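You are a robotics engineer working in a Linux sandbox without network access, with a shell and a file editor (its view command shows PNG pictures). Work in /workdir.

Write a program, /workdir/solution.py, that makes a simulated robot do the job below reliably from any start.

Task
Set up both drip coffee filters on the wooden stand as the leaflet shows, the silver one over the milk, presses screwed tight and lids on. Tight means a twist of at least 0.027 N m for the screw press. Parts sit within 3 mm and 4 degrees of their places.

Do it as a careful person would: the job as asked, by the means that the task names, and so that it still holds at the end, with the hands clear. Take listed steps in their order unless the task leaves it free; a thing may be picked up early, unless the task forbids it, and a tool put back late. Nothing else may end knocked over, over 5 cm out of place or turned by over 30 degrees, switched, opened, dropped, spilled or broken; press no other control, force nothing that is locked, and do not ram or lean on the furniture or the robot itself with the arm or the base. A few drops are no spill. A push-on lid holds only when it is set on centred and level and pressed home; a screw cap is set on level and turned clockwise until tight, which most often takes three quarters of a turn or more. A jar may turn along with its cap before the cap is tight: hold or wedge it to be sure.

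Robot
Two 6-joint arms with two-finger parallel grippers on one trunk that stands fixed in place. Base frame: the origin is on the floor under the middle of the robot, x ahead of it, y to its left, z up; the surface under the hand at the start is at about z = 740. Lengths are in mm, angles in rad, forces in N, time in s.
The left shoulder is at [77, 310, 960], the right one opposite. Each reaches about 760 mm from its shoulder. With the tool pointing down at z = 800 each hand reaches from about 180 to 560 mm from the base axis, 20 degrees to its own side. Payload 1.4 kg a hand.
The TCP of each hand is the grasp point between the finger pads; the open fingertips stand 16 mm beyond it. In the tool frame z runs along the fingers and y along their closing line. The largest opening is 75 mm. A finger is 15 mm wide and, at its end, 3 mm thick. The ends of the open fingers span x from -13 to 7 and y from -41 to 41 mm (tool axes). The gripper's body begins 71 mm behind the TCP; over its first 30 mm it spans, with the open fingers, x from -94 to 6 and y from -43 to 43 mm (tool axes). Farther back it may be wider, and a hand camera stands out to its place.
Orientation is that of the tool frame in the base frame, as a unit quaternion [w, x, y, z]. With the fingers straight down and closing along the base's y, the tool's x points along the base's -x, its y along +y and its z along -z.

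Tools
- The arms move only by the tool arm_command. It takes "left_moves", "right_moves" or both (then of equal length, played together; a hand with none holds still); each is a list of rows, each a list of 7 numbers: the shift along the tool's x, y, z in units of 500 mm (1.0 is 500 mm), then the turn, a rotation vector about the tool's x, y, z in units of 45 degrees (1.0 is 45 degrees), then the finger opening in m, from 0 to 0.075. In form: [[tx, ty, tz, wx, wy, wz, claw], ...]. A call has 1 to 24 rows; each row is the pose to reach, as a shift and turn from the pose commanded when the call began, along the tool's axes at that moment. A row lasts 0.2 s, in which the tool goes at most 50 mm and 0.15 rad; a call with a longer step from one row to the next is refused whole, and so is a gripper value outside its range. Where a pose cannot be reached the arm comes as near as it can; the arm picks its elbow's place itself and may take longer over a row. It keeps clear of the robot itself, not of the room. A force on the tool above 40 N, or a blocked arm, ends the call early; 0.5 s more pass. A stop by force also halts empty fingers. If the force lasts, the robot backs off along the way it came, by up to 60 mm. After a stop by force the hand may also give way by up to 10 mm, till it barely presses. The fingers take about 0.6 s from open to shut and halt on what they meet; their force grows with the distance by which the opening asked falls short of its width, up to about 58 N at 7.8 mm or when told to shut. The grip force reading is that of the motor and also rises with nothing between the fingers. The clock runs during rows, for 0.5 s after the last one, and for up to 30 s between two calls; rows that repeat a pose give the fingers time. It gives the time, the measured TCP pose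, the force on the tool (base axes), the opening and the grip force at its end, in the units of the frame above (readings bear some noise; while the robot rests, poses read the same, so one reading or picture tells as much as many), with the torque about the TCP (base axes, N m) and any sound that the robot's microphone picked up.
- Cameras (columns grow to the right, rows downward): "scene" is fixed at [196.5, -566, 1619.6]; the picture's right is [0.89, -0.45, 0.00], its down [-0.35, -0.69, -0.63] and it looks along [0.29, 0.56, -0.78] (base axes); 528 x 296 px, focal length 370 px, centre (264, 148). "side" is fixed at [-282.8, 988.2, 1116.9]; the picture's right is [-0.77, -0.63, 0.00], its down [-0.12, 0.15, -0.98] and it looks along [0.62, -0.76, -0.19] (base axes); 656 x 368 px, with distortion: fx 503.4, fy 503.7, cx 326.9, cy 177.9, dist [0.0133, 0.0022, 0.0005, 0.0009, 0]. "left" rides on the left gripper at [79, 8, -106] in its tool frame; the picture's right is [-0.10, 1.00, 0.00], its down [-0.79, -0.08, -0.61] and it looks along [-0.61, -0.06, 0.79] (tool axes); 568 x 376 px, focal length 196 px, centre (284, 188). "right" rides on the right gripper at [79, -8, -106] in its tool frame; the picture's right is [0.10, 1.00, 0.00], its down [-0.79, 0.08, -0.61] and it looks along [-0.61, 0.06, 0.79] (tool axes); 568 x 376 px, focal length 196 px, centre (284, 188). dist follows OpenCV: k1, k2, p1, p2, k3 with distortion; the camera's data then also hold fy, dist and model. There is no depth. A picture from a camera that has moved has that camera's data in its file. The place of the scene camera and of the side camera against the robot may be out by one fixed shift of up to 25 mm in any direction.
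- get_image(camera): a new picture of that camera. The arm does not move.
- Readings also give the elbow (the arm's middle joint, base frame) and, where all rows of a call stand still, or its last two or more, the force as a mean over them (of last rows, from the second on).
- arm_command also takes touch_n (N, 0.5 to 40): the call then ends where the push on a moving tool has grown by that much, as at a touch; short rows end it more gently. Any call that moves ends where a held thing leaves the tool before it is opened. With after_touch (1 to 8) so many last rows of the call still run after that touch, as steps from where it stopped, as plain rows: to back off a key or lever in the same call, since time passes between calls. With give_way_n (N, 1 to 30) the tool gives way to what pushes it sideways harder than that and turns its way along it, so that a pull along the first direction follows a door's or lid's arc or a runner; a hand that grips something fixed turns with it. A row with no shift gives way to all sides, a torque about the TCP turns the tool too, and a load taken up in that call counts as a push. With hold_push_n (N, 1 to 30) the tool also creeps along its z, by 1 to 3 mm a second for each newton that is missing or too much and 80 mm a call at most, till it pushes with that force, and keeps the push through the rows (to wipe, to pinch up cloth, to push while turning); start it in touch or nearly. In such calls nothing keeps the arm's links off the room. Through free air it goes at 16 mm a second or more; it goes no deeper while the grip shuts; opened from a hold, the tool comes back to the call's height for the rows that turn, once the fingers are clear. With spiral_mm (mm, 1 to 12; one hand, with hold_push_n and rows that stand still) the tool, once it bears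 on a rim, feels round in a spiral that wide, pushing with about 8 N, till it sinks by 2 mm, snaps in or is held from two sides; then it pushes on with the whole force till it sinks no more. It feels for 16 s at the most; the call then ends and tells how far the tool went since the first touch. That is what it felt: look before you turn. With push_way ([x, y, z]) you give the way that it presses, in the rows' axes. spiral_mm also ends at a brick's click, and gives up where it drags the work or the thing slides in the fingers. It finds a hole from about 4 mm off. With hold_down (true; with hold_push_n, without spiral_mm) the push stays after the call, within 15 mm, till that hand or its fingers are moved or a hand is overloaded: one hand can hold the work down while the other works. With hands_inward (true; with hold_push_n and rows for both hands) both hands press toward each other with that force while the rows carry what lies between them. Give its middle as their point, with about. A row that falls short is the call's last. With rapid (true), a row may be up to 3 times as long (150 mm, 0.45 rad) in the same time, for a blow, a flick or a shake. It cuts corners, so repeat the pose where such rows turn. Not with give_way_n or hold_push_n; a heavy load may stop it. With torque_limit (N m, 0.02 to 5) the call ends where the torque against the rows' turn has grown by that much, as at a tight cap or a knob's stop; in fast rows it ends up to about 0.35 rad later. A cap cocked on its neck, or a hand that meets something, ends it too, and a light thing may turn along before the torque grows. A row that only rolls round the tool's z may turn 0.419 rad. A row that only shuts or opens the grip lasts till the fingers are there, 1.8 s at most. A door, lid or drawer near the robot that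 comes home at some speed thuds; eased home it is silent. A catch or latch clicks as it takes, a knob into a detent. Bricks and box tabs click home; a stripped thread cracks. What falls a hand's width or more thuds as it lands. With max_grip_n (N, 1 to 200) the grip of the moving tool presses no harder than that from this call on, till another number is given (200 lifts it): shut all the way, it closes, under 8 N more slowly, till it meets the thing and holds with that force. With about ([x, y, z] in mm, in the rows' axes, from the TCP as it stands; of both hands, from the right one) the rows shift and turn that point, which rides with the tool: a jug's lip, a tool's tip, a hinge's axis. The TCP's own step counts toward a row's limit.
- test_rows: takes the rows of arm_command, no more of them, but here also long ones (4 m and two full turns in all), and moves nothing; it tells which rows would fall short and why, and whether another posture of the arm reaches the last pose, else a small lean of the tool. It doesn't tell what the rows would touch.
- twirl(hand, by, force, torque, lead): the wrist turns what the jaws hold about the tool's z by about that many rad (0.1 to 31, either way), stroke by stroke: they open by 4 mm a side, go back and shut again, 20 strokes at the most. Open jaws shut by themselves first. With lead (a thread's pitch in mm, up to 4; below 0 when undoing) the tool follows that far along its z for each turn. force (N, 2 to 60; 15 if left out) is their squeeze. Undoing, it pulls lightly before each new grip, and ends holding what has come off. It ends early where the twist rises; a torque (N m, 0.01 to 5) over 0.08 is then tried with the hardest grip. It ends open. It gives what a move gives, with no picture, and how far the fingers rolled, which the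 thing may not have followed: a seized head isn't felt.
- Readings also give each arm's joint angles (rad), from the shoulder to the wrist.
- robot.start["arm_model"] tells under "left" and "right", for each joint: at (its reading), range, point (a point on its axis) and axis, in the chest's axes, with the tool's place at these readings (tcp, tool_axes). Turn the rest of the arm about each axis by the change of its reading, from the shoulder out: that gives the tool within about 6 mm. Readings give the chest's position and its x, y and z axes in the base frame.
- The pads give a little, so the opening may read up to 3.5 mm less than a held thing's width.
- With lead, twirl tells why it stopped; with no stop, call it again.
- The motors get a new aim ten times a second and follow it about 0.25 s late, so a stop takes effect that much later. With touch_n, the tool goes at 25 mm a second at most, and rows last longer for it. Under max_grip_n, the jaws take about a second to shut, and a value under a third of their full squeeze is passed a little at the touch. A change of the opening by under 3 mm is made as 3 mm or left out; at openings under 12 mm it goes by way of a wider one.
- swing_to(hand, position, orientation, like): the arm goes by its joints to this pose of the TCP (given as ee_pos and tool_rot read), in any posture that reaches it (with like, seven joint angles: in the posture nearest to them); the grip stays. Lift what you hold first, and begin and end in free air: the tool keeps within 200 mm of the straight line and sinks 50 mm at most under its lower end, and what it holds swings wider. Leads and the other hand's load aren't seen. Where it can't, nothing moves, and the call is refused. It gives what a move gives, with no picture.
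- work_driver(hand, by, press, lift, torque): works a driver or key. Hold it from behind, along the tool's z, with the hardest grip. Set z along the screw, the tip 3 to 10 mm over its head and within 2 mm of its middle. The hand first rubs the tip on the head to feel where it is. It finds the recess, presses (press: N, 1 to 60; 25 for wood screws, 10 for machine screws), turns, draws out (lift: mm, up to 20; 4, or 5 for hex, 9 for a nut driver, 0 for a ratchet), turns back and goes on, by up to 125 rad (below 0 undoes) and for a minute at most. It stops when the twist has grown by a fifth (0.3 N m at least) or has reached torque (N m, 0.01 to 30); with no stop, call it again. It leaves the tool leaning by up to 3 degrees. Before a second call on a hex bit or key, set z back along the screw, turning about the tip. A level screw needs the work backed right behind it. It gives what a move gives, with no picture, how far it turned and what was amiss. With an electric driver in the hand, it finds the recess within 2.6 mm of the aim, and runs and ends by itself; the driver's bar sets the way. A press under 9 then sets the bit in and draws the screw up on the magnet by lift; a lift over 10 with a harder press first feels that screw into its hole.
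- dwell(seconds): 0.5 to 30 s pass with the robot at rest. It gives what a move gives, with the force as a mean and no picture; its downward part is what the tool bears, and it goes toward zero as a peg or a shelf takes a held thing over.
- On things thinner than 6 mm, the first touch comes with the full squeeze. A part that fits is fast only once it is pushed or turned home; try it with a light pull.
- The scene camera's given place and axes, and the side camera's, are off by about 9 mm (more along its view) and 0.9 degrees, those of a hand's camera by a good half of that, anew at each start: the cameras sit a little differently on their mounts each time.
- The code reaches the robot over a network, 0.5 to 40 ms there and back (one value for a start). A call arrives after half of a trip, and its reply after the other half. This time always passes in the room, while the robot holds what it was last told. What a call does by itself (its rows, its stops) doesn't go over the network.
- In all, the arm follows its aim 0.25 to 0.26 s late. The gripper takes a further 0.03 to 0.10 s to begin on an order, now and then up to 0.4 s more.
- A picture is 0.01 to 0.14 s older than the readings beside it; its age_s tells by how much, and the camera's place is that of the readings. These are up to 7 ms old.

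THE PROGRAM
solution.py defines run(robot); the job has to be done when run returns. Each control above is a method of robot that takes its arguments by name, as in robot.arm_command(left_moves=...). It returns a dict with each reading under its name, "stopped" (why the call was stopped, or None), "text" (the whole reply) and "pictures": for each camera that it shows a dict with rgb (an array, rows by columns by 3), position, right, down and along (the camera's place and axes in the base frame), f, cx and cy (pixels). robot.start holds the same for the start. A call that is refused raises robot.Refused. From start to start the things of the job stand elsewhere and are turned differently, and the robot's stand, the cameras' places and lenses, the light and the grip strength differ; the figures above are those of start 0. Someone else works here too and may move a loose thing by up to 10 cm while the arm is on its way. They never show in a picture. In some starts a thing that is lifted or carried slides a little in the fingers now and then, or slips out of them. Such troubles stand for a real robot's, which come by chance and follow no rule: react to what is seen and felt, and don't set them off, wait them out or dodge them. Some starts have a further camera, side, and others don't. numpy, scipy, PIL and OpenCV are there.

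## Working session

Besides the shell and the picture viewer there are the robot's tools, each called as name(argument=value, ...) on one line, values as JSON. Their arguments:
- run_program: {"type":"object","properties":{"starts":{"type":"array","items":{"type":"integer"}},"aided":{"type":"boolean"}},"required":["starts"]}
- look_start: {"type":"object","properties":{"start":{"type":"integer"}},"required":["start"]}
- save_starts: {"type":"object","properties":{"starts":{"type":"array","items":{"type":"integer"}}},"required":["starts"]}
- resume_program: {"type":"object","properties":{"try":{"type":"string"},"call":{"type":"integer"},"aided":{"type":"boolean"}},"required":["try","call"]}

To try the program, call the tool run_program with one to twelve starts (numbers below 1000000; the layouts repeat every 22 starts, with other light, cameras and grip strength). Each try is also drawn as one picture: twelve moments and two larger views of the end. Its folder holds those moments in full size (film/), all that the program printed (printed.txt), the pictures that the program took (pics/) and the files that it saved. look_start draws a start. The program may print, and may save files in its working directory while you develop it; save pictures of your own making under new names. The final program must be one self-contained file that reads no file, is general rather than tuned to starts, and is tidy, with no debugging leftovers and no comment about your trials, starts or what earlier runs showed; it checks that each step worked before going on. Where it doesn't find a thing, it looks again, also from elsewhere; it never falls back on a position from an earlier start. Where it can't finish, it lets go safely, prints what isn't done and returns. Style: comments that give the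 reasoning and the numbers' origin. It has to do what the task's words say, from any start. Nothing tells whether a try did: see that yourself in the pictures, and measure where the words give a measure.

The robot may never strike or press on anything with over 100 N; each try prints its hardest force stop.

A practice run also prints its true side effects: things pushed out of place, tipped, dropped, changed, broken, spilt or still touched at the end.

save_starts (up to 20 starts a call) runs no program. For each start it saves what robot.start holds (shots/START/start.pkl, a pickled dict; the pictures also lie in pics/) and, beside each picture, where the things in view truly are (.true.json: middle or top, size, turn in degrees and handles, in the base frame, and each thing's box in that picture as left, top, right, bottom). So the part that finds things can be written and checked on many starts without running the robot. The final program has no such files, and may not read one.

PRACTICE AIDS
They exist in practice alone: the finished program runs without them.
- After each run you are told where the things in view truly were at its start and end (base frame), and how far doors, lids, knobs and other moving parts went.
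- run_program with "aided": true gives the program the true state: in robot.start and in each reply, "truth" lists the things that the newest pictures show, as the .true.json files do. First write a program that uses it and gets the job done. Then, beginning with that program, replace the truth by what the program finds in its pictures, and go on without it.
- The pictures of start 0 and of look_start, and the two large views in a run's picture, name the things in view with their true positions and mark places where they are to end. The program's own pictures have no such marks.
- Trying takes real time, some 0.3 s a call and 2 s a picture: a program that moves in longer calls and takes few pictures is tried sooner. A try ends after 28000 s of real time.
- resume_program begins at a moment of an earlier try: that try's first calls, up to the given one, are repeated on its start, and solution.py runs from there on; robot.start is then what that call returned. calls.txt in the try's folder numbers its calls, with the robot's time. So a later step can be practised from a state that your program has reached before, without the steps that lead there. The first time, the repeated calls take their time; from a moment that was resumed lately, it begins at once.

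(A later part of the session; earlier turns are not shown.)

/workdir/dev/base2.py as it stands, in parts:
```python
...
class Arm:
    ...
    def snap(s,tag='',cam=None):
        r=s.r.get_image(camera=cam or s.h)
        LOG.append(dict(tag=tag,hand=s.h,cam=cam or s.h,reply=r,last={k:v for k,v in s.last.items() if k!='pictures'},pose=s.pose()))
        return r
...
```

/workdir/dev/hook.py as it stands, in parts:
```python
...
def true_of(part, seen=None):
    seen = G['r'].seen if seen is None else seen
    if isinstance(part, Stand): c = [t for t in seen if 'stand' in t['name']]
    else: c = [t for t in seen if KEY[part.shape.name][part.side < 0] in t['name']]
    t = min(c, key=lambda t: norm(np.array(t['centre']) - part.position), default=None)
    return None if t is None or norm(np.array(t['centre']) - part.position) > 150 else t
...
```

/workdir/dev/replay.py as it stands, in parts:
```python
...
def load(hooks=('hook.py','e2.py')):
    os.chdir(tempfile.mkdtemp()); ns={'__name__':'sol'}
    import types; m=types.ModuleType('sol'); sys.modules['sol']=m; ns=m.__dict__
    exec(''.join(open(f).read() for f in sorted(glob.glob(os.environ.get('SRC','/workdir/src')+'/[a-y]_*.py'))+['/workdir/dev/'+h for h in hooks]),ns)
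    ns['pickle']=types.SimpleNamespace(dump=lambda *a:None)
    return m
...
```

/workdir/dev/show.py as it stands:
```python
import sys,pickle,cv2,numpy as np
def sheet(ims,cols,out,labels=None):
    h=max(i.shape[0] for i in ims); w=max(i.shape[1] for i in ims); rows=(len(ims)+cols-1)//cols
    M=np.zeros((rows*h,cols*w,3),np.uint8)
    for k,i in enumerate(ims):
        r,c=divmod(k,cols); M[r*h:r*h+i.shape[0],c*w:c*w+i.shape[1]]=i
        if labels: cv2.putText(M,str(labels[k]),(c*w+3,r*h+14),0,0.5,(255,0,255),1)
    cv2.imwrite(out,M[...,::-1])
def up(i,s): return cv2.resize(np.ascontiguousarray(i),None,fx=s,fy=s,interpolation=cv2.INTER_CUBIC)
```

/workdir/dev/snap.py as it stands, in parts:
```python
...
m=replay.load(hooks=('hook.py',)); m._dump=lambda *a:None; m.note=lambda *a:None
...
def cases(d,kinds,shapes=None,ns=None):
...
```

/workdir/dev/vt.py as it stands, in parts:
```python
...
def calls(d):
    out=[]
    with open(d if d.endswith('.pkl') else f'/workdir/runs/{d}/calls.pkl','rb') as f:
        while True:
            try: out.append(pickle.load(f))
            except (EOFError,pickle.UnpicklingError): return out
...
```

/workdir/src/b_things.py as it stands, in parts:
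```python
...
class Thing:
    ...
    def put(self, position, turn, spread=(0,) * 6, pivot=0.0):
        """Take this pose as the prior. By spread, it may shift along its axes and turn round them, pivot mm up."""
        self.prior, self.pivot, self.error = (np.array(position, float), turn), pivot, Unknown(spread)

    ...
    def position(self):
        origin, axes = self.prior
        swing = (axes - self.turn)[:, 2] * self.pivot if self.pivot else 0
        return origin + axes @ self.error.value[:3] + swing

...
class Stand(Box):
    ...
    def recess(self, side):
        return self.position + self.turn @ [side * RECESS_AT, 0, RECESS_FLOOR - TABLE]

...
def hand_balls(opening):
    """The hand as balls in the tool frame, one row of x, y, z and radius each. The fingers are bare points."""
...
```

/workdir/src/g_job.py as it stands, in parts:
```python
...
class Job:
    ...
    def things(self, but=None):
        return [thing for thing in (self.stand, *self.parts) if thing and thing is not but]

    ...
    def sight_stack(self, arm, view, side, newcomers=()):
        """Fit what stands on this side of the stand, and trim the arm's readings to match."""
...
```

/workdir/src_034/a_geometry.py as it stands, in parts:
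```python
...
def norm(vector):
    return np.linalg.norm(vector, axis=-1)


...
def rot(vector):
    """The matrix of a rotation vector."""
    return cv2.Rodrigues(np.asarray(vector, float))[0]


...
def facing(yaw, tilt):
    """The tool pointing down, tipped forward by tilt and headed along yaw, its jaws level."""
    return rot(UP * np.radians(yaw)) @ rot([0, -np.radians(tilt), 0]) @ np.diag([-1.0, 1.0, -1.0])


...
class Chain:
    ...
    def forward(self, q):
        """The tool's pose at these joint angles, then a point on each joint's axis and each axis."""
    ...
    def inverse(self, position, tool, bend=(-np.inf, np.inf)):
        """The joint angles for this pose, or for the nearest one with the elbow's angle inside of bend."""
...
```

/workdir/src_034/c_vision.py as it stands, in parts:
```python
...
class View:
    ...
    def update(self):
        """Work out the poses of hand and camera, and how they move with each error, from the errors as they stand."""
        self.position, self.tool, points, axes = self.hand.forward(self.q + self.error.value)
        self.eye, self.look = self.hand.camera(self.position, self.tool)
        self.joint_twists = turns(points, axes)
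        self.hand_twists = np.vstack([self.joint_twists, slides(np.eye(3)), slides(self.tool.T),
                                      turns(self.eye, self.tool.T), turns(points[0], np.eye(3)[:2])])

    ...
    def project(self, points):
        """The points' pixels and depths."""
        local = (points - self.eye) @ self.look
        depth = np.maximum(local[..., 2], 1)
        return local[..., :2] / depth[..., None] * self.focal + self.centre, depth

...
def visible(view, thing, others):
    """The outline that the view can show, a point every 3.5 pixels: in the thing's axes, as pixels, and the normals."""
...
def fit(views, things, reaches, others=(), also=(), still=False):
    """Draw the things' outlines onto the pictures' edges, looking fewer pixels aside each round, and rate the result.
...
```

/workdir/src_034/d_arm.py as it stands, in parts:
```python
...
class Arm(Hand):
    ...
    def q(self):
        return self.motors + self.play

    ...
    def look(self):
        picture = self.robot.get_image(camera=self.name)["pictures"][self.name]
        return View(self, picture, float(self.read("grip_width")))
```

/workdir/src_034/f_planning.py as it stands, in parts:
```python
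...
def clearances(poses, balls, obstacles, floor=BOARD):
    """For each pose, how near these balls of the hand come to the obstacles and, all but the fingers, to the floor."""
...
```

```bash
cd /workdir && cp solution_034.py solution.py && grep -n -B14 -A8 "isn't where it was" runs/037_start26/log.txt | cut -c1-260 | head -60; python3 - <<'E'
import sys; sys.path.insert(0,'dev')
import vt
C=vt.calls('037_start26'); last=None
for i,(n,k,r) in enumerate(C):
    for t in r.get('truth',[]):
        if t['name']=='red filter chamber' and t['centre']!=last: last=t['centre']; print(i,r.get('time_s'),t['centre'],t['tilt'])
E
```

```text
118-175 262s hold a0.86 pad(ahead,side,h) [-2.4 -0.1 33.1] tilt 40.6 -0.5 [0.8 0.1 2.8] t0/1
119-175 262s seat rel [-1.1 -0.5 14.9] true [-0.9 -0.4 14. ] t0.8/1 a 0.60 0.79 0.75 trim [ 0.6  4.1  4.  -2.4  1.1  2.4] F [ 1.1 -0.2 -0.3]
120-177 264s hold a0.77 pad(ahead,side,h) [-2.3 -0.2 33. ] tilt 40.6 -0.4 [ 0.1 -0.   2.3] t1/1
121-177 264s seat rel [ 0.  -0.2  0.9] true [ 0.  0. -0.] t1.1/1 a 0.64 0.83 0.70 trim [ 0.3  4.6  0.3 -2.5  1.   1.6] F [ 0.1 -0.1  2.1]
122-177 264s felt -0.4
123-181 269s seated rel [-0.8 -0.3  0.5] true [ 0.4 -0.9 -0. ] t0.2/0 a 0.56 0.78 0.71 0.82 trim [ 0.7  3.8  2.4 -1.7  1.   2.4] F [ 0.6 -0.1 -0.5]
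124-181 269s plan red filter's chamber [(17.1, 'right', 70), (6.9, 'right', 70), (0.1, 'right', 30)]
125-181 269s spot 20 None
126-181 269s spot 20 None
127-181 269s spot 20 None
128-181 269s spot 17.5 (array([390., -40., 740.]), array([0., 0., 1.]))
129-181 269s route -19 1
130-182 277s route -12 1
131-184 281s sight a0.27 [-69.5  11.6   7.8] t17/0 trim [-2.4  6.3 -0.8  7.2  0.4  0.7]
132:184 281s SETBACK the red filter's chamber isn't where it was
133-184 281s route -16 1
134-229 343s stand 0.7
135-229 343s route -24 1
136-231 347s seated rel [-0.7 -0.2  0.3] true [ 0.4 -0.9 -0. ] t0.3/0 a 0.55 0.77 0.71 0.82 trim [0.7 1.9 0.1 0.4 1.9 2. ] F [-1.9  1.1  0.2]
137-231 347s route -25 1
138-232 352s route -41 1
139-234 356s seated rel [ 1.5 -1.   0.5] true [ 1.8 -0.9  0. ] t0.3/0 a 0.71 0.60 0.87 trim [ 1.   4.6 -2.  -0.2  2.5  0.5] F [-1.8 -1.6  0.1]
140-234 356s pool lid [0.77, 0.71, 0.22, 0.21] [-0.21, 0.81]
0 0.0 [707.0, -378.0, 772.0] 17
183 281.0 [779.0, -392.0, 766.0] 0
```

View /workdir/runs/037_start26/film.png

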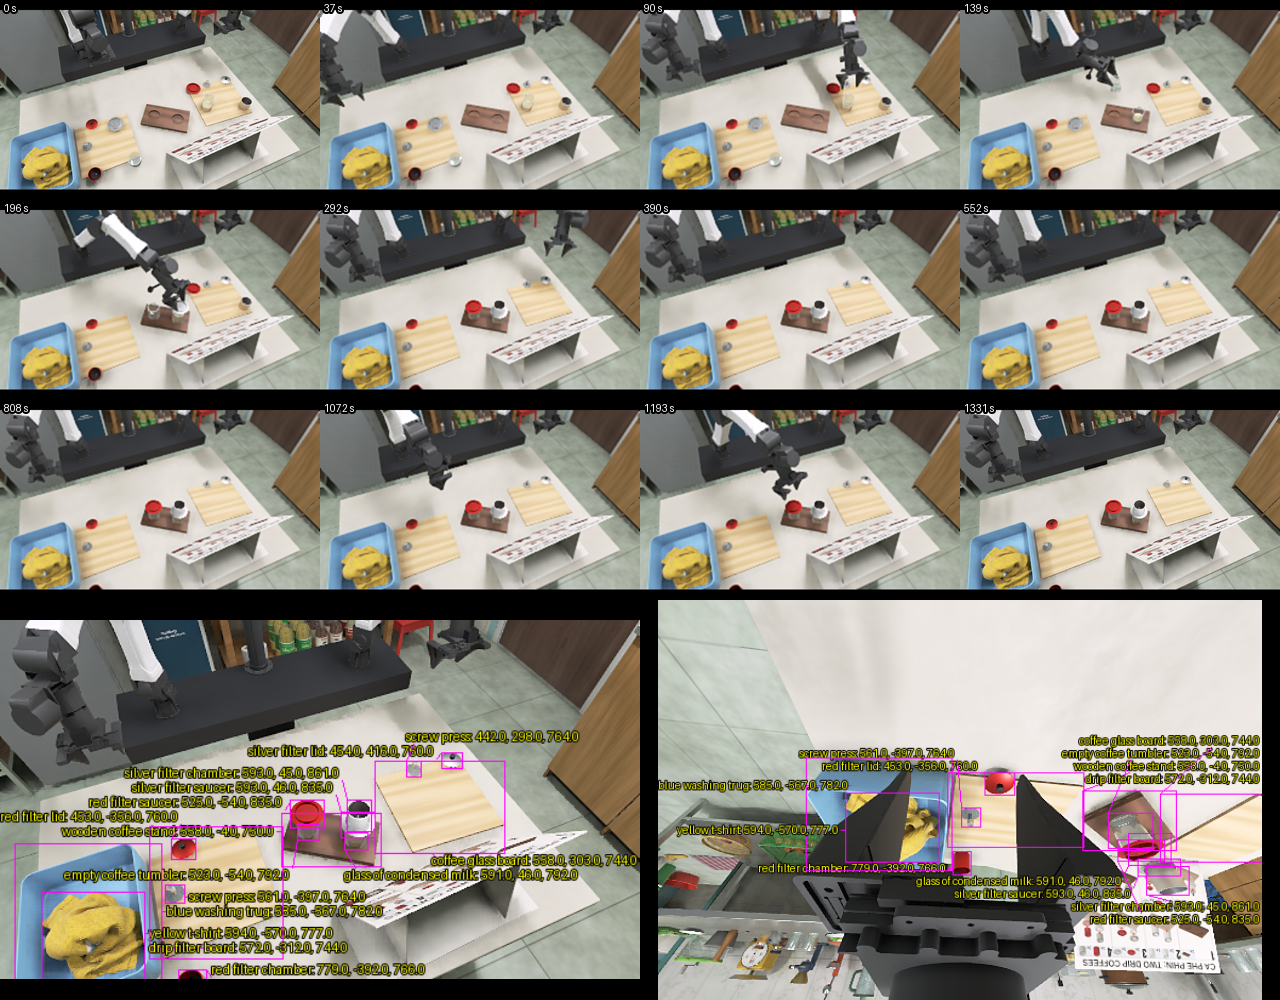

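```bash
cd /workdir && sed -n 1,165p src/a_geometry.py | sed -n 20,165p; cat dev/replay.py | head -40
```

```text
"""

import contextlib
import copy
import itertools
from dataclasses import dataclass, replace

import cv2
import numpy as np

# ---------------------------------------------------------------------------------------------------------------------
# Geometry
# ---------------------------------------------------------------------------------------------------------------------

UP = np.array([0.0, 0.0, 1.0])
# The arm has six joints; the third of its seven readings belongs to none and stays 0.
JOINTS = [0, 1, 3, 4, 5, 6]


def norm(vector):
    return np.linalg.norm(vector, axis=-1)


def unit(vector):
    return vector / (norm(vector)[..., None] + 1e-12)


def grid(*steps):
    """All combinations of these values, one to a row."""
    return np.stack(np.meshgrid(*steps, indexing="ij"), -1).reshape(-1, len(steps))


def rot(vector):
    """The matrix of a rotation vector."""
    return cv2.Rodrigues(np.asarray(vector, float))[0]


def rotvec(matrix):
    """The rotation vector of a matrix."""
    skew = np.array([matrix[2, 1] - matrix[1, 2], matrix[0, 2] - matrix[2, 0], matrix[1, 0] - matrix[0, 1]]) / 2
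    sine = norm(skew)
    return skew if sine < 1e-9 else skew * np.arctan2(sine, (np.trace(matrix) - 1) / 2) / sine


def nearest_rotation(matrix):
    """Axes are given rounded; this makes them square to each other again."""
    u, _, v = np.linalg.svd(matrix)
    return u @ v


def leaning(axis):
    """The shortest turn that takes the vertical to this axis."""
    return rot(unit(np.cross(UP, axis)) * np.arccos(np.clip(axis[2], -1, 1)))


def facing(yaw, tilt):
    """The tool pointing down, tipped forward by tilt and headed along yaw, its jaws level."""
    return rot(UP * np.radians(yaw)) @ rot([0, -np.radians(tilt), 0]) @ np.diag([-1.0, 1.0, -1.0])


def slides(directions):
    """Shifts along these directions as twists: the motion of the origin, then the turn."""
    return np.hstack([directions, np.zeros_like(directions)])


def turns(points, directions):
    """Turns about the axes through these points as twists."""
    return np.hstack([np.cross(points, directions), directions])


def line(start, end, count):
    """So many rows of a point and its tangent along a straight line."""
    share = (np.arange(count) + 0.5)[:, None] / count
    return np.hstack([start + share * np.subtract(end, start), np.tile(unit(np.subtract(end, start)), (count, 1))])


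def arc(radius, height, start, end, count):
    """So many rows of a point and its tangent along a level arc round the z axis."""
    angle = start + (end - start) * (np.arange(count) + 0.5) / count
    c, s, zero = np.cos(angle), np.sin(angle), np.zeros(count)
    return np.array([radius * c, radius * s, zero + height, -s, c, zero]).T


def ring(radius, height, count):
    """So many points all round a level circle."""
    return arc(radius, height, 0, 2 * np.pi, count)[:, :3]


def tipped(lean, count):
    """So many axes all round, each this far off the vertical."""
    return ring(np.sin(np.radians(lean)), np.cos(np.radians(lean)), count)


def beyond(a, b):
    """The distance from a square corner, from the distances outside of its two faces; below 0 inside."""
    return np.hypot(np.maximum(a, 0), np.maximum(b, 0)) + np.minimum(np.maximum(a, b), 0)


class Chain:
    """One arm's joints as the robot's own model has them: yaw, shoulder, elbow, and the wrist's pitch, swing, roll."""

    def __init__(self, start, hand):
        model, chest = start["arm_model"][hand], np.array(start["chest position"])
        self.zero = np.array(model["at"])[JOINTS]
        self.low, self.high = np.array(model["range"])[JOINTS].T
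        self.points = np.array(model["point"])[JOINTS] + chest
        self.axes = unit(np.array(model["axis"])[JOINTS])
        self.tcp = np.array(model["tcp"]) + chest
        self.tool = nearest_rotation(np.array(model["tool_axes"]).T)
        # Restate the chain with the first joint at 0 and the three wrist axes square to each other.
        square = self.zero.copy()
        square[0], square[4] = 0, np.pi / 2
        self.tcp, self.tool, self.points, self.axes = self.forward(square)
        self.zero = square
        self.wrist = self.points[5] + self.axes[5] * ((self.points[4] - self.points[5]) @ self.axes[5])
        self.wrist_axes = np.array([self.axes[3], self.axes[4], np.cross(self.axes[3], self.axes[4])]).T

    def forward(self, q):
        """The tool's pose at these joint angles, then a point on each joint's axis and each axis."""
        turn, shift, points, axes = np.eye(3), np.zeros(3), [], []
        for point, axis, angle in zip(self.points, self.axes, q - self.zero):
            points.append(turn @ point + shift)
            axes.append(turn @ axis)
            turn = turn @ rot(axis * angle)
            shift = points[-1] - turn @ point
        return turn @ self.tcp + shift, turn @ self.tool, np.array(points), np.array(axes)

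    def inverse(self, position, tool, bend=(-np.inf, np.inf)):
        """The joint angles for this pose, or for the nearest one with the elbow's angle inside of bend."""
        def flat(vector):
            return complex(vector[2], vector[0])

        turn = tool @ self.tool.T
        wrist = position + turn @ (self.wrist - self.tcp) - self.points[0]
        yaw = np.arctan2(wrist[1], wrist[0])
        back = rot(-UP * yaw)
        m = self.wrist_axes.T @ back @ turn @ self.wrist_axes
        pitch, swing, roll = np.arctan2(-m[1, 2], m[2, 2]), np.arcsin(m[0, 2]), np.arctan2(m[0, 1], m[0, 0])
        # Upper arm and forearm make a triangle in the arm's plane, written here in complex numbers z + ix.
        upper, fore = flat(self.points[2] - self.points[1]), flat(self.points[3] - self.points[2])
        goal = flat(back @ wrist + self.points[0] - self.points[1])
        goal -= flat(self.wrist - self.points[3]) * np.exp(1j * pitch)
        cosine = (abs(goal) ** 2 - abs(upper) ** 2 - abs(fore) ** 2) / (2 * abs(upper) * abs(fore))
        elbow = np.clip(np.arccos(np.clip(cosine, -1, 1)) - np.angle(fore / upper), *(bend - self.zero[2]))
        shoulder = np.angle(goal / (upper + fore * np.exp(1j * elbow)))
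        return self.zero + [yaw * self.axes[0, 2], shoulder, elbow, pitch - shoulder - elbow, swing, roll]
"""Replay a recorded run through the current code: replay(dir, hookfile, watch)"""
import sys,os,pickle,glob,tempfile
sys.path.insert(0,'/workdir/dev')
import vt
class End(BaseException): pass
class Fake:
    class Refused(Exception): pass
    def __init__(s,C): s.C=C; s.start=C[0][2]; s.i=0
    def __getattr__(s,name):
        def call(**kw):
            if s.i+1>=len(s.C): raise End(f'ended at {s.i+1}')
            if s.C[s.i+1][0]!=name: raise End(f'diverged at {s.i+1} {name}')
            s.i+=1; return s.C[s.i][2]
        return call
def load(hooks=('hook.py','e2.py')):
    os.chdir(tempfile.mkdtemp()); ns={'__name__':'sol'}
    import types; m=types.ModuleType('sol'); sys.modules['sol']=m; ns=m.__dict__
    exec(''.join(open(f).read() for f in sorted(glob.glob(os.environ.get('SRC','/workdir/src')+'/[a-y]_*.py'))+['/workdir/dev/'+h for h in hooks]),ns)
    ns['pickle']=types.SimpleNamespace(dump=lambda *a:None)
    return m
def replay(d,watch=None,hooks=('hook.py','e2.py'),patch=None):
    m=load(hooks); R=Fake(vt.calls(d)); old=m.note
    if patch: patch(m)
    def note(*a):
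        old(*a)
        if watch: watch(m,R.i,*a)
    m.note=note
    try: m.run(R)
    except End as e: print(e)
    return m,open('log.txt').read()
def shots(d,W,kinds=None,r=75,size=500,hooks=('hook.py','e2.py')):
    """overlay pictures at the given call numbers (also where the program failed)"""
    from vt import crop,overlay
    ims={}; last={}
    def patch(m):
        old=m.Arm.look
        def look(s): last['v']=old(s); last['n']=s.robot.n; last['arm']=s; return last['v']
        m.Arm.look=look
    def watch(m,i,kind,*a):
        if i in W and last.get('n')==i and 'job' in m.G:
```

```bash
cd /workdir && cat > dev/t90.py <<'E'
"""how far out can each part be taken"""
import sys,json; sys.path.insert(0,'/workdir/dev')
import numpy as np,snap
from snap import m
name,n,J,arm,part=next(snap.cases('037_start26',('sight',)))
arm=J.arms[1]; print('err',arm.error.value.round(3).tolist()); print('low/high',arm.chain.low.round(2).tolist(),arm.chain.high.round(2).tolist())
sh=arm.forward(arm.q)[2][0]; print('shoulder',sh)
def rmax(z,t,elbow):
    best=0
    for r in np.arange(600,780,1.):
        p=np.array([sh[0]+r,sh[1],z]); q=arm.inverse(p,m.facing(0,t))
        if np.isfinite(q).all() and q[2]>elbow and m.norm(arm.forward(q)[0]-p)<.5: best=r
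    return best
for z in (765,775,790,800,815):
    print(z,[(t,rmax(z,t,.45),rmax(z,t,.28),int(m.clearances([(np.array([700,-300,z]),m.facing(0,t))],m.hand_balls(65),[],748)[0])) for t in (45,50,55,60,65,70,75)])
R={}
for s in range(22):
    for t in json.load(open(f'shots/{s}/pics/000_scene.true.json'))['things']:
        k=[k for k in ('milk','tumbler','saucer','chamber','press','lid') if k in t['name']]
        if k: R.setdefault(k[0],[]).append(int(np.hypot(t['centre'][0]-60,abs(t['centre'][1])-300)))
for k,v in R.items(): print(k,sorted(v))
E
python3 dev/t90.py
```

```text
err [-0.012, 0.01, -0.004, -0.016, -0.014, -0.05, -11.304, -2.201, -3.257, 0.201, -0.031, -0.062, 0.002, 0.002, -0.001, -0.006, -0.022]
low/high [-2.58, -1.54, 0.03, -1.54, 0.03, -2.06] [3.02, 2.06, 3.05, 1.54, 3.11, 2.06]
shoulder [  48.6 -302.2  915.6]
765 [(45, 671.0, 673.0, 17), (50, 688.0, 690.0, 5), (55, 703.0, 706.0, -6), (60, 717.0, 720.0, -19), (65, 729.0, 731.0, -31), (70, 738.0, 741.0, -43), (75, 745.0, 748.0, -54)]
775 [(45, 670.0, 673.0, 27), (50, 688.0, 690.0, 15), (55, 704.0, 706.0, 3), (60, 718.0, 720.0, -9), (65, 730.0, 732.0, -21), (70, 739.0, 742.0, -33), (75, 747.0, 750.0, -44)]
790 [(45, 670.0, 672.0, 42), (50, 687.0, 690.0, 30), (55, 704.0, 706.0, 18), (60, 718.0, 721.0, 5), (65, 731.0, 733.0, -6), (70, 741.0, 744.0, -18), (75, 749.0, 752.0, -29)]
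800 [(45, 669.0, 672.0, 52), (50, 687.0, 690.0, 40), (55, 703.0, 706.0, 28), (60, 718.0, 721.0, 15), (65, 731.0, 734.0, 3), (70, 742.0, 744.0, -8), (75, 750.0, 753.0, -19)]
815 [(45, 667.0, 670.0, 67), (50, 686.0, 688.0, 55), (55, 703.0, 705.0, 43), (60, 718.0, 721.0, 30), (65, 731.0, 734.0, 18), (70, 742.0, 745.0, 6), (75, 751.0, 754.0, -4)]Traceback (most recent call last):
  File "/workdir/dev/t90.py", line 18, in <module>
    for t in json.load(open(f'shots/{s}/pics/000_scene.true.json'))['things']:
                       ~~~~^^^^^^^^^^^^^^^^^^^^^^^^^^^^^^^^^^^^^^^
FileNotFoundError: [Errno 2] No such file or directory: 'shots/0/pics/000_scene.true.json'
```

```bash
cd /workdir && python3 - <<'E'
import json,numpy as np,glob,sys,pickle
R={}
for s in range(22):
    for t in json.load(open(f'shots/{s}/pics/000_scene.true.json'))['things']:
        k=[k for k in ('milk','tumbler','saucer','chamber','press','lid') if k in t['name']]
        if k: R.setdefault(k[0],[]).append(int(np.hypot(t['centre'][0]-60,abs(t['centre'][1])-300)))
rng=np.random.default_rng(0)
for k,v in R.items():
    v=np.array(v)[:,None]+rng.uniform(30,100,4000)*np.cos(rng.uniform(0,2*np.pi,4000))+rng.normal(0,10,4000)
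    print(k,sorted(R[k])[::3],{lim:round((v>lim).mean(),3) for lim in (690,700,712,730,745,760)})
E
cat dev/e3.py; sed -n 1,236p src/e_finding.py | grep -n "REACH" ; grep -n "is GLASS\|is not GLASS\|is PRESS\|is not PRESS\|is CHAMBER\|is LID\|\.kind" src/*.py | cut -c1-170
```

```text
milk [392, 530, 539, 568, 595, 605, 609, 629] {690: np.float64(0.019), 700: np.float64(0.009), 712: np.float64(0.003), 730: np.float64(0.0), 745: np.float64(0.0), 760: np.float64(0.0)}
saucer [377, 389, 391, 396, 401, 407, 414, 424, 428, 437, 440, 461, 463, 479, 490] {690: np.float64(0.0), 700: np.float64(0.0), 712: np.float64(0.0), 730: np.float64(0.0), 745: np.float64(0.0), 760: np.float64(0.0)}
chamber [402, 496, 508, 519, 528, 552, 567, 577, 592, 595, 603, 605, 606, 619, 648] {690: np.float64(0.029), 700: np.float64(0.017), 712: np.float64(0.009), 730: np.float64(0.003), 745: np.float64(0.001), 760: np.float64(0.0)}
lid [382, 398, 403, 410, 412, 417, 423, 429, 441, 445, 467, 472, 480, 496, 514] {690: np.float64(0.001), 700: np.float64(0.0), 712: np.float64(0.0), 730: np.float64(0.0), 745: np.float64(0.0), 760: np.float64(0.0)}
tumbler [502, 536, 567, 594, 605, 634, 659, 664] {690: np.float64(0.097), 700: np.float64(0.071), 712: np.float64(0.045), 730: np.float64(0.019), 745: np.float64(0.007), 760: np.float64(0.001)}
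press [382, 427, 444, 470, 507, 512, 513, 518, 520, 545, 571, 582, 589, 602, 618] {690: np.float64(0.009), 700: np.float64(0.005), 712: np.float64(0.002), 730: np.float64(0.001), 745: np.float64(0.0), 760: np.float64(0.0)}
# resume experiment: replay N recorded calls, then run experiment
class Jump(BaseException): pass
def _calls(d):
    out=[]
    with open(f'/workdir/runs/{d}/calls.pkl','rb') as f:
        while True:
            try: out.append(pickle.load(f))
            except EOFError: return out
class Replayer:
    def __init__(s,real,d,n): s.real=real; s.C=_calls(d)[:n+1]; s.start=s.C[0][2]; s.i=0; s.Refused=real.Refused; s.live=False
    def __getattr__(s,name):
        def call(**kw):
            if s.live: return getattr(s.real,name)(**kw)
            if s.i+1>=len(s.C): s.live=True; s.C=None; raise Jump()
            s.i+=1; assert s.C[s.i][0]==name; return s.C[s.i][2]
        return call
_run=run
def run(robot):
    try: _run(Replayer(robot,'020_start13',501))
    except Jump: pass
    J=G['job']; arm=J.arms[1]; press=J.parts[7]; home=arm.pose
    def tz():
        T=arm.read('wrist_torque'); F=arm.read('contact_force'); r=(arm.pose[0]-press.position)/1000
        return [T[2]+r[0]*F[1]-r[1]*F[0],*F]
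    old=Arm.send
    for push in (10,14,10):
        o=[]
        for limit in (.02,.025,.03,.04,.05):
            if push: arm.grip(0,max_grip_n=30)
            pose=arm.pose; arm.follow([pose]*4,lift=-push,free=False)
            Arm.send=lambda s,c,t=None,**k: old(s,c,t,torque_limit=limit,**k)
            try: arm.follow([about(pose,press.position,-100*s) for s in eased(18)],free=False); o.append('%.3f:no'%limit)
            except Trouble as e: o.append('%.3f:%s'%(limit,str(e).split('row ')[1][:2])); arm.lift=0.; last=str(e)
            Arm.send=old
            arm.follow([arm.pose]*3,lift=0.,free=False); arm.grip(23)
            a=np.degrees(rotvec(arm.pose[1]@home[1].T)[2])
            arm.follow([about(home,press.position,a*(1-s)) for s in eased(16)])
        print(push,*o)

8:REACH = 750.0
170:        return norm((points - hand.chain.points[0])[..., :2]) < REACH
src/b_things.py:156:        self.kind = self.shape = shape   # what it is, and what it looks like the way it rests
src/b_things.py:194:        return self.shape is not GLASS and (aside < 130 or isinstance(thing, Stand))
src/e_finding.py:129:    if part.shape is PRESS:
src/e_finding.py:133:    spots = np.array([[6, 0, 22], [25, 0, 14]] if part.shape is GLASS else [[10, -12, side], [10, 12, side]])
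src/e_finding.py:136:        if shown.all() and part.shape is GLASS:
src/e_finding.py:151:        if part.shape is GLASS:
src/e_finding.py:207:        wanted = [part for part in missing if part.kind is kind]
src/e_finding.py:228:            if seen.lies and kind is not PRESS:
src/g_job.py:50:            if part.shape is not GLASS:
src/g_job.py:51:                part.below = self.parts[index - (4 if part.shape is LID else 2)]
src/g_job.py:77:        undone = [part for part in self.parts if not part.seated or (part.shape is PRESS and not part.tight)]
src/g_job.py:79:        return sorted(undone, key=lambda part: (LEVELS.index(part.kind), part.side != far))
src/g_job.py:148:            part.shape, part.askew = part.kind, False
src/g_job.py:232:        stack = [part for part in self.stack(side) if part.shape is not PRESS]
src/g_job.py:263:        stack = [part for part in self.stack(lid.side) if part.shape is not PRESS]
src/g_job.py:311:        way, (rise, lean) = self.seat(part) - part.position, (7, 9) if shape is PRESS else (3.6, 3.5)
src/g_job.py:453:        rest = shape.entry - 8 if shape is PRESS else 0
src/g_job.py:519:        if part.shape is LID:
```

```bash
cd /workdir && cat > dev/t91.py <<'E'
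"""pairs of views from run 037"""
import sys,pickle,copy; sys.path.insert(0,'/workdir/dev')
import numpy as np,snap,vt
from snap import m
def load(d):
    META={x[0]:x for x in pickle.load(open(f'/workdir/runs/{d}/meta.pkl','rb'))}; C=vt.calls(d); V={}; T={}
    for name,n,J,arm,lid in snap.cases(d,('multi',)):
        T.update({t['name']:t for t in C[n][2]['truth'] if 'size' in t})
        v=arm.look()
        try: J.sight_stack(arm,v,lid.side)
        except m.Lost: print('lost',META[n]); continue
        V[META[n][1:6]]=(v,v.error.value.copy(),lid.position.copy(),META[n][6])
    m.G['r'].seen=list(T.values()); u=m.true_of(J.stand); c=np.array(u['centre'],float); dd=m.rot(m.UP*np.radians(u['yaw']))[:,0]*60; TR={}
    for side in (1,-1):
        TR[side]=np.array([(t['centre']-min(c+dd,c-dd,key=lambda p:m.norm(p[:2]-t['centre'][:2])))[:2] for p in J.stack(side) for t in [m.true_of(p)]])
    return J,V,TR
Z=[751,827,835,881]
def measure(J,side,items,spread=(3,3,3,0,0,0),reach=(3,2,2)):
    stack=J.stack(side); others=[p for p in J.parts if p not in stack]; rec=J.stand.recess(side); views=[i[0] for i in items]
    for v,e,*_ in items: v.error.value[:]=e; v.update()
    l=items[-1][2]
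    for p,h,s in zip(stack,Z,(.3,.6,1,1)): p.put([*(rec[:2]+(l-rec)[:2]*s),h],np.eye(3),spread)
    m.fit(views,[J.stand,*stack],reach,others,also=views)
    return np.array([p.position-[*rec[:2],h] for p,h in zip(stack,Z)])
if __name__=='__main__':
    out={}
    for s in (24,29,32,34,36,38,41):
        J,V,TR=load('037_start%d'%s)
        for side in (1,-1):
            far=(J.stand.recess(side)-J.stand.position)[0]
            for key in sorted({k[2:] for k in V}):
                if all((a,side,*key) in V for a in ('left','right')):
                    I=[V[a,side,*key] for a in ('left','right')]; r=measure(J,side,I); r[:,:2]-=TR[side]
                    out.setdefault(key,[]).append((s,side,far,r,[i[3] for i in I]))
    pickle.dump(out,open('/tmp/t91.pkl','wb'))
    for key,L in out.items():
        for nm,sel in (('far ',lambda f:f>25),('near',lambda f:f<=25)):
            E=np.array([r for s,sd,f,r,b in L if sel(f)])
            if len(E): print(key,nm,len(E),'back',np.mean([b for s,sd,f,r,b in L if sel(f)]).round(),'mean',*E.mean(0),'sd',*E.std(0)[2:,:2],'rms lid %.2f ch %.2f'%tuple(np.sqrt((E[:,k,:2]**2).sum(1).mean()) for k in (3,2)))
E
time python3 dev/t91.py
```

```text
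lost (342, 'right', 1, 8, -45, 20, 220)
lost (284, 'left', -1, 8, -45, 20, 280)
lost (278, 'left', -1, 8, -25, 20, 240)
lost (289, 'right', 1, 8, -45, 20, 280)
lost (264, 'left', -1, 8, -25, 20, 240)
lost (305, 'right', -1, 8, -45, 20, 260)
lost (355, 'left', -1, 8, -45, 20, 240)
lost (378, 'right', 1, 8, -45, 20, 240)
(8, -25, 20) far  3 back 170.0 mean [ 0.8 -0.2  0. ] [0.6 0.2 1. ] [0.6 0.4 0. ] [1.  0.2 1.6] sd [0.3 0.2] [0.7 0.7] rms lid 1.46 ch 0.84
(8, -25, 20) near 9 back 94.0 mean [0.4 0.3 0. ] [0.1 0.1 1. ] [0.4 0.1 0.6] [0.1 0.  1.4] sd [0.5 0.7] [0.4 0.5] rms lid 0.63 ch 1.00
(8, 0, 20) far  5 back 152.0 mean [ 1.1 -0.6  0. ] [1.5 0.1 0.5] [1.8 0.1 0. ] [ 1.7 -0.2  1.2] sd [0.7 0.5] [0.5 0.3] rms lid 1.84 ch 1.99
(8, 0, 20) near 9 back 81.0 mean [ 0.3 -0.1  0. ] [ 0.1 -0.1  0.8] [ 0.6 -0.1  0.6] [ 0.4 -0.2  1.1] sd [0.4 0.7] [0.4 0.6] rms lid 0.79 ch 1.06
(20, -25, 40) far  5 back 108.0 mean [ 0.7 -0.2  0. ] [0.7 0.1 0.9] [ 1.   0.5 -0.2] [ 0.7 -0.   1.5] sd [0.6 0.2] [0.4 0.4] rms lid 0.87 ch 1.30
(20, -25, 40) near 9 back 53.0 mean [0.3 0.5 0. ] [0.1 0.1 0.9] [0.6 0.3 1. ] [0.2 0.1 1.3] sd [0.6 0.7] [0.4 0.4] rms lid 0.61 ch 1.12
(20, -25, 100) far  5 back 126.0 mean [ 0.8 -0.3 -0. ] [0.8 0.2 0.9] [1.1 0.5 0.1] [0.8 0.2 1.5] sd [0.6 0.3] [0.4 0.5] rms lid 1.08 ch 1.41
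(20, -25, 100) near 9 back 100.0 mean [0.4 0.5 0. ] [0.2 0.3 1. ] [0.8 0.5 0. ] [0.3 0.2 1.5] sd [0.5 0.5] [0.4 0.4] rms lid 0.66 ch 1.13
(20, 0, 40) far  5 back 94.0 mean [ 0.4 -0.4  0. ] [1.1 0.  0.6] [1.3 0.2 0.2] [ 1.4 -0.3  1.2] sd [0.7 0.3] [0.5 0.4] rms lid 1.52 ch 1.55
(20, 0, 40) near 9 back 48.0 mean [ 0.3 -0.   0. ] [0.1 0.  1. ] [ 0.6 -0.   0.8] [ 0.4 -0.1  1.2] sd [0.5 0.7] [0.3 0.4] rms lid 0.68 ch 1.01
(20, 25, 40) far  5 back 108.0 mean [ 0.8 -0.3  0.4] [1.3 0.  0.3] [ 1.4  0.  -0. ] [ 2.1 -0.3  0.5] sd [1.1 0.3] [0.6 0.5] rms lid 2.24 ch 1.79
(20, 25, 40) near 9 back 54.0 mean [ 0.4 -0.3  0.2] [0.4 0.  0.6] [ 0.7 -0.1  0.6] [ 1.  -0.2  0.7] sd [0.9 0.7] [0.7 0.5] rms lid 1.32 ch 1.30
(30, -25, 80) far  5 back 90.0 mean [ 0.7 -0.1 -0. ] [0.7 0.2 0.7] [ 1.   0.6 -0.2] [0.7 0.  1.5] sd [0.6 0.3] [0.4 0.6] rms lid 0.99 ch 1.31
(30, -25, 80) near 9 back 80.0 mean [0.6 0.3 0. ] [0.3 0.2 0.9] [0.8 0.6 0. ] [0.4 0.3 1.5] sd [0.5 0.8] [0.4 0.4] rms lid 0.78 ch 1.35
(30, 0, 80) far  5 back 82.0 mean [ 0.7 -0.5 -0. ] [1.  0.1 0.6] [1.2 0.2 0.2] [ 1.2 -0.1  1.4] sd [0.7 0.2] [0.3 0.5] rms lid 1.33 ch 1.44
(30, 0, 80) near 9 back 80.0 mean [0.7 0.1 0. ] [0.6 0.1 1. ] [1.  0.1 0.1] [0.8 0.  1.5] sd [0.6 0.6] [0.4 0.4] rms lid 0.96 ch 1.36
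(8, -45, 20) near 4 back 108.0 mean [-0.2  0.9  0. ] [-0.1  0.1  1. ] [ 0.2  1.  -0.3] [-0.2 -0.   1.6] sd [0.6 0.6] [0.4 0.4] rms lid 0.61 ch 1.30
(20, -45, 40) far  1 back 90.0 mean [-0.5  0.8 -0. ] [-0.3 -0.1  1.4] [0.1 0.6 0.5] [-0.3 -0.6  1.7] sd [0. 0.] [0. 0.] rms lid 0.64 ch 0.62
(20, -45, 40) near 9 back 79.0 mean [0.2 0.7 0. ] [0.  0.  0.9] [0.3 0.3 0.8] [-0.1  0.1  1.5] sd [0.3 0.9] [0.2 0.6] rms lid 0.64 ch 1.04
(20, -45, 100) far  1 back 120.0 mean [0.  0.2 0. ] [0.  0.4 0.7] [0.5 1.1 0.2] [ 0.2 -0.1  1.5] sd [0. 0.] [0. 0.] rms lid 0.19 ch 1.16
(20, -45, 100) near 9 back 114.0 mean [-0.1  1.   0. ] [0.  0.2 0.9] [ 0.3  0.7 -0.2] [-0.1  0.1  1.6] sd [0.4 0.7] [0.3 0.6] rms lid 0.63 ch 1.08
real	0m33.054s
user	0m31.613s
sys	0m1.737s
```

```bash
cd /workdir && python3 - <<'E'
import pickle,numpy as np
np.set_printoptions(precision=1,suppress=True,linewidth=190)
out=pickle.load(open('/tmp/t91.pkl','rb'))
for key in ((20,-25,40),(30,-25,80)):
    print(key)
    for s,side,far,r,b in sorted(out[key],key=lambda o:o[1]): print(s,side,int(far),b,*r)
E
cat > dev/t92.py <<'E'
import sys; sys.path.insert(0,'/workdir/dev')
import numpy as np,t91,vt,cv2
from snap import m
ims=[]
for s,side in ((24,1),(32,1),(38,-1),(34,-1)):
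    J,V,TR=t91.load('037_start%d'%s); I=[V[a,side,20,-25,40] for a in ('left','right')]; t91.measure(J,side,I); row=[]
    for v,*_ in I:
        img=np.clip(v.image,0,255).astype(np.uint8); k=5; c=v.project(J.stand.recess(side)+m.UP*70)[0].astype(int); x0,y0=np.clip(c-[60,70],0,[568-120,376-140])
        big=cv2.resize(img[y0:y0+140,x0:x0+120],None,fx=3.3,fy=3.3,interpolation=cv2.INTER_CUBIC)
        for t in [J.stand,*J.stack(side)]:
            for p in m.visible(v,t,J.things())[1]: cv2.circle(big,tuple(((p-[x0,y0])*3.3).round().astype(int)),1,(0,255,0),-1)
        row.append(big)
    ims.append(np.hstack(row))
cv2.imwrite('/workdir/pics/a.png',np.vstack([np.hstack(ims[:2]),np.hstack(ims[2:])])[...,::-1])
E
python3 dev/t92.py
```

```text
(20, -25, 40)
24 -1 -59 [40, 40] [-0.5  0.6  0. ] [-0.1 -0.1  0.6] [ 0.8 -0.2  0.5] [ 0.3 -0.1  1.3]
29 -1 -57 [40, 40] [ 0.1  1.3 -0. ] [-0.1  0.7  1.1] [0.5 0.9 1.5] [0.4 0.5 1.4]
32 -1 -51 [80, 40] [ 0.  -0.4  0. ] [-0.2 -0.6  0.8] [ 0.9 -0.7  0.8] [ 0.3 -0.6  0.9]
34 -1 54 [160, 80] [ 0.9 -1.1  0. ] [0.8 0.  0.6] [1.1 0.8 0. ] [ 0.7 -0.1  1.4]
36 -1 12 [100, 40] [ 0.9  0.7 -0. ] [1.1 0.6 0.9] [1.5 0.2 0.9] [0.6 0.6 1.2]
38 -1 57 [180, 60] [ 1.7  0.1 -0. ] [1.4 0.6 0.7] [2.  0.4 0.8] [1.2 0.6 1.5]
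41 -1 17 [80, 40] [ 0.9  0.6 -0. ] [0.3 0.2 0.4] [1.3 0.6 1.1] [ 0.2 -0.2  1. ]
24 1 59 [160, 120] [ 1.3 -0.3  0. ] [1.3 0.1 0.8] [ 1.1  0.3 -1.3] [1.  0.1 1.7]
29 1 57 [40, 80] [ 0.2 -0.1  0. ] [ 0.2 -0.3  1.2] [0.6 0.4 0.3] [ 0.4 -0.7  1.3]
32 1 51 [140, 60] [-0.5  0.   0. ] [-0.2  0.2  0.9] [ 0.3  0.8 -0.7] [0.1 0.1 1.6]
34 1 -54 [40, 40] [-0.7 -0.5  0. ] [-0.4 -0.8  1. ] [-0.5 -0.7  2.8] [-0.2 -0.4  1.3]
36 1 -12 [40, 100] [-0.2  0.6  0. ] [0.  0.3 1.3] [0.1 1.4 0.7] [-0.6  0.4  1.8]
38 1 -57 [40, 40] [2.3 0.7 0. ] [0.7 0.2 0.7] [0.7 0.4 0.2] [0.5 0.4 1.2]
41 1 -17 [40, 80] [ 0.2  0.7 -0. ] [-0.3  0.4  1.5] [0.3 1.  0.2] [-0.2  0.5  1.9]
(30, -25, 80)
24 -1 -59 [80, 80] [0.8 0.9 0. ] [-0.1 -0.2  0.8] [ 0.7 -0.5 -0.6] [ 0.4 -0.3  1.8]
29 -1 -57 [80, 80] [1.1 0.9 0. ] [0.  0.9 0.8] [ 0.8  1.7 -0.3] [0.5 0.9 1.4]
32 -1 -51 [80, 80] [ 0.7 -0.5  0. ] [-0.1 -0.7  0.8] [ 0.9 -0.6  1.1] [ 0.3 -0.3  1.3]
34 -1 54 [120, 80] [ 1.  -0.5 -0. ] [ 0.6 -0.1  0.5] [ 1.3  1.2 -0.3] [ 0.7 -0.4  1.3]
36 -1 12 [80, 80] [1.1 0.5 0. ] [1.3 0.8 0.3] [1.5 0.9 0.4] [0.7 0.9 1.2]
38 -1 57 [120, 80] [1.1 0.1 0. ] [1.4 1.  0.4] [1.9 0.6 0.4] [1.3 0.9 1.3]
41 -1 17 [80, 80] [1.2 0.5 0. ] [ 0.7  0.6 -0.1] [1.6 1.5 0.2] [1.  0.4 0.9]
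24 1 59 [100, 80] [ 0.4  0.1 -0. ] [0.9 0.4 0.5] [ 0.6  0.5 -1.9] [0.6 0.2 1.6]
29 1 57 [80, 80] [ 0.4  0.1 -0. ] [ 0.5 -0.3  1.1] [0.8 0.2 0.1] [ 0.6 -0.9  1.6]
32 1 51 [80, 80] [ 0.4 -0.3 -0. ] [-0.   0.1  1. ] [0.3 0.6 0.8] [0.2 0.2 1.6]
34 1 -54 [80, 80] [-0.4  0.  -0. ] [ 0.1 -0.3  1.4] [0.  0.1 0.2] [0.4 0.1 1.7]
36 1 -12 [80, 80] [-0.1  0.4  0. ] [0.1 0.2 1.7] [ 0.2  1.  -0.7] [-0.4  0.1  1.8]
38 1 -57 [80, 80] [ 0.9 -0.5  0. ] [1.  0.4 0.8] [ 1.   0.3 -0.2] [0.8 0.4 1.5]
41 1 -17 [80, 80] [ 0.1  0.7 -0. ] [-0.   0.4  1.3] [ 0.3  0.8 -0.1] [0.1 0.5 1.7]
lost (284, 'left', -1, 8, -45, 20, 280)
lost (264, 'left', -1, 8, -25, 20, 240)
lost (305, 'right', -1, 8, -45, 20, 260)
lost (278, 'left', -1, 8, -25, 20, 240)
```

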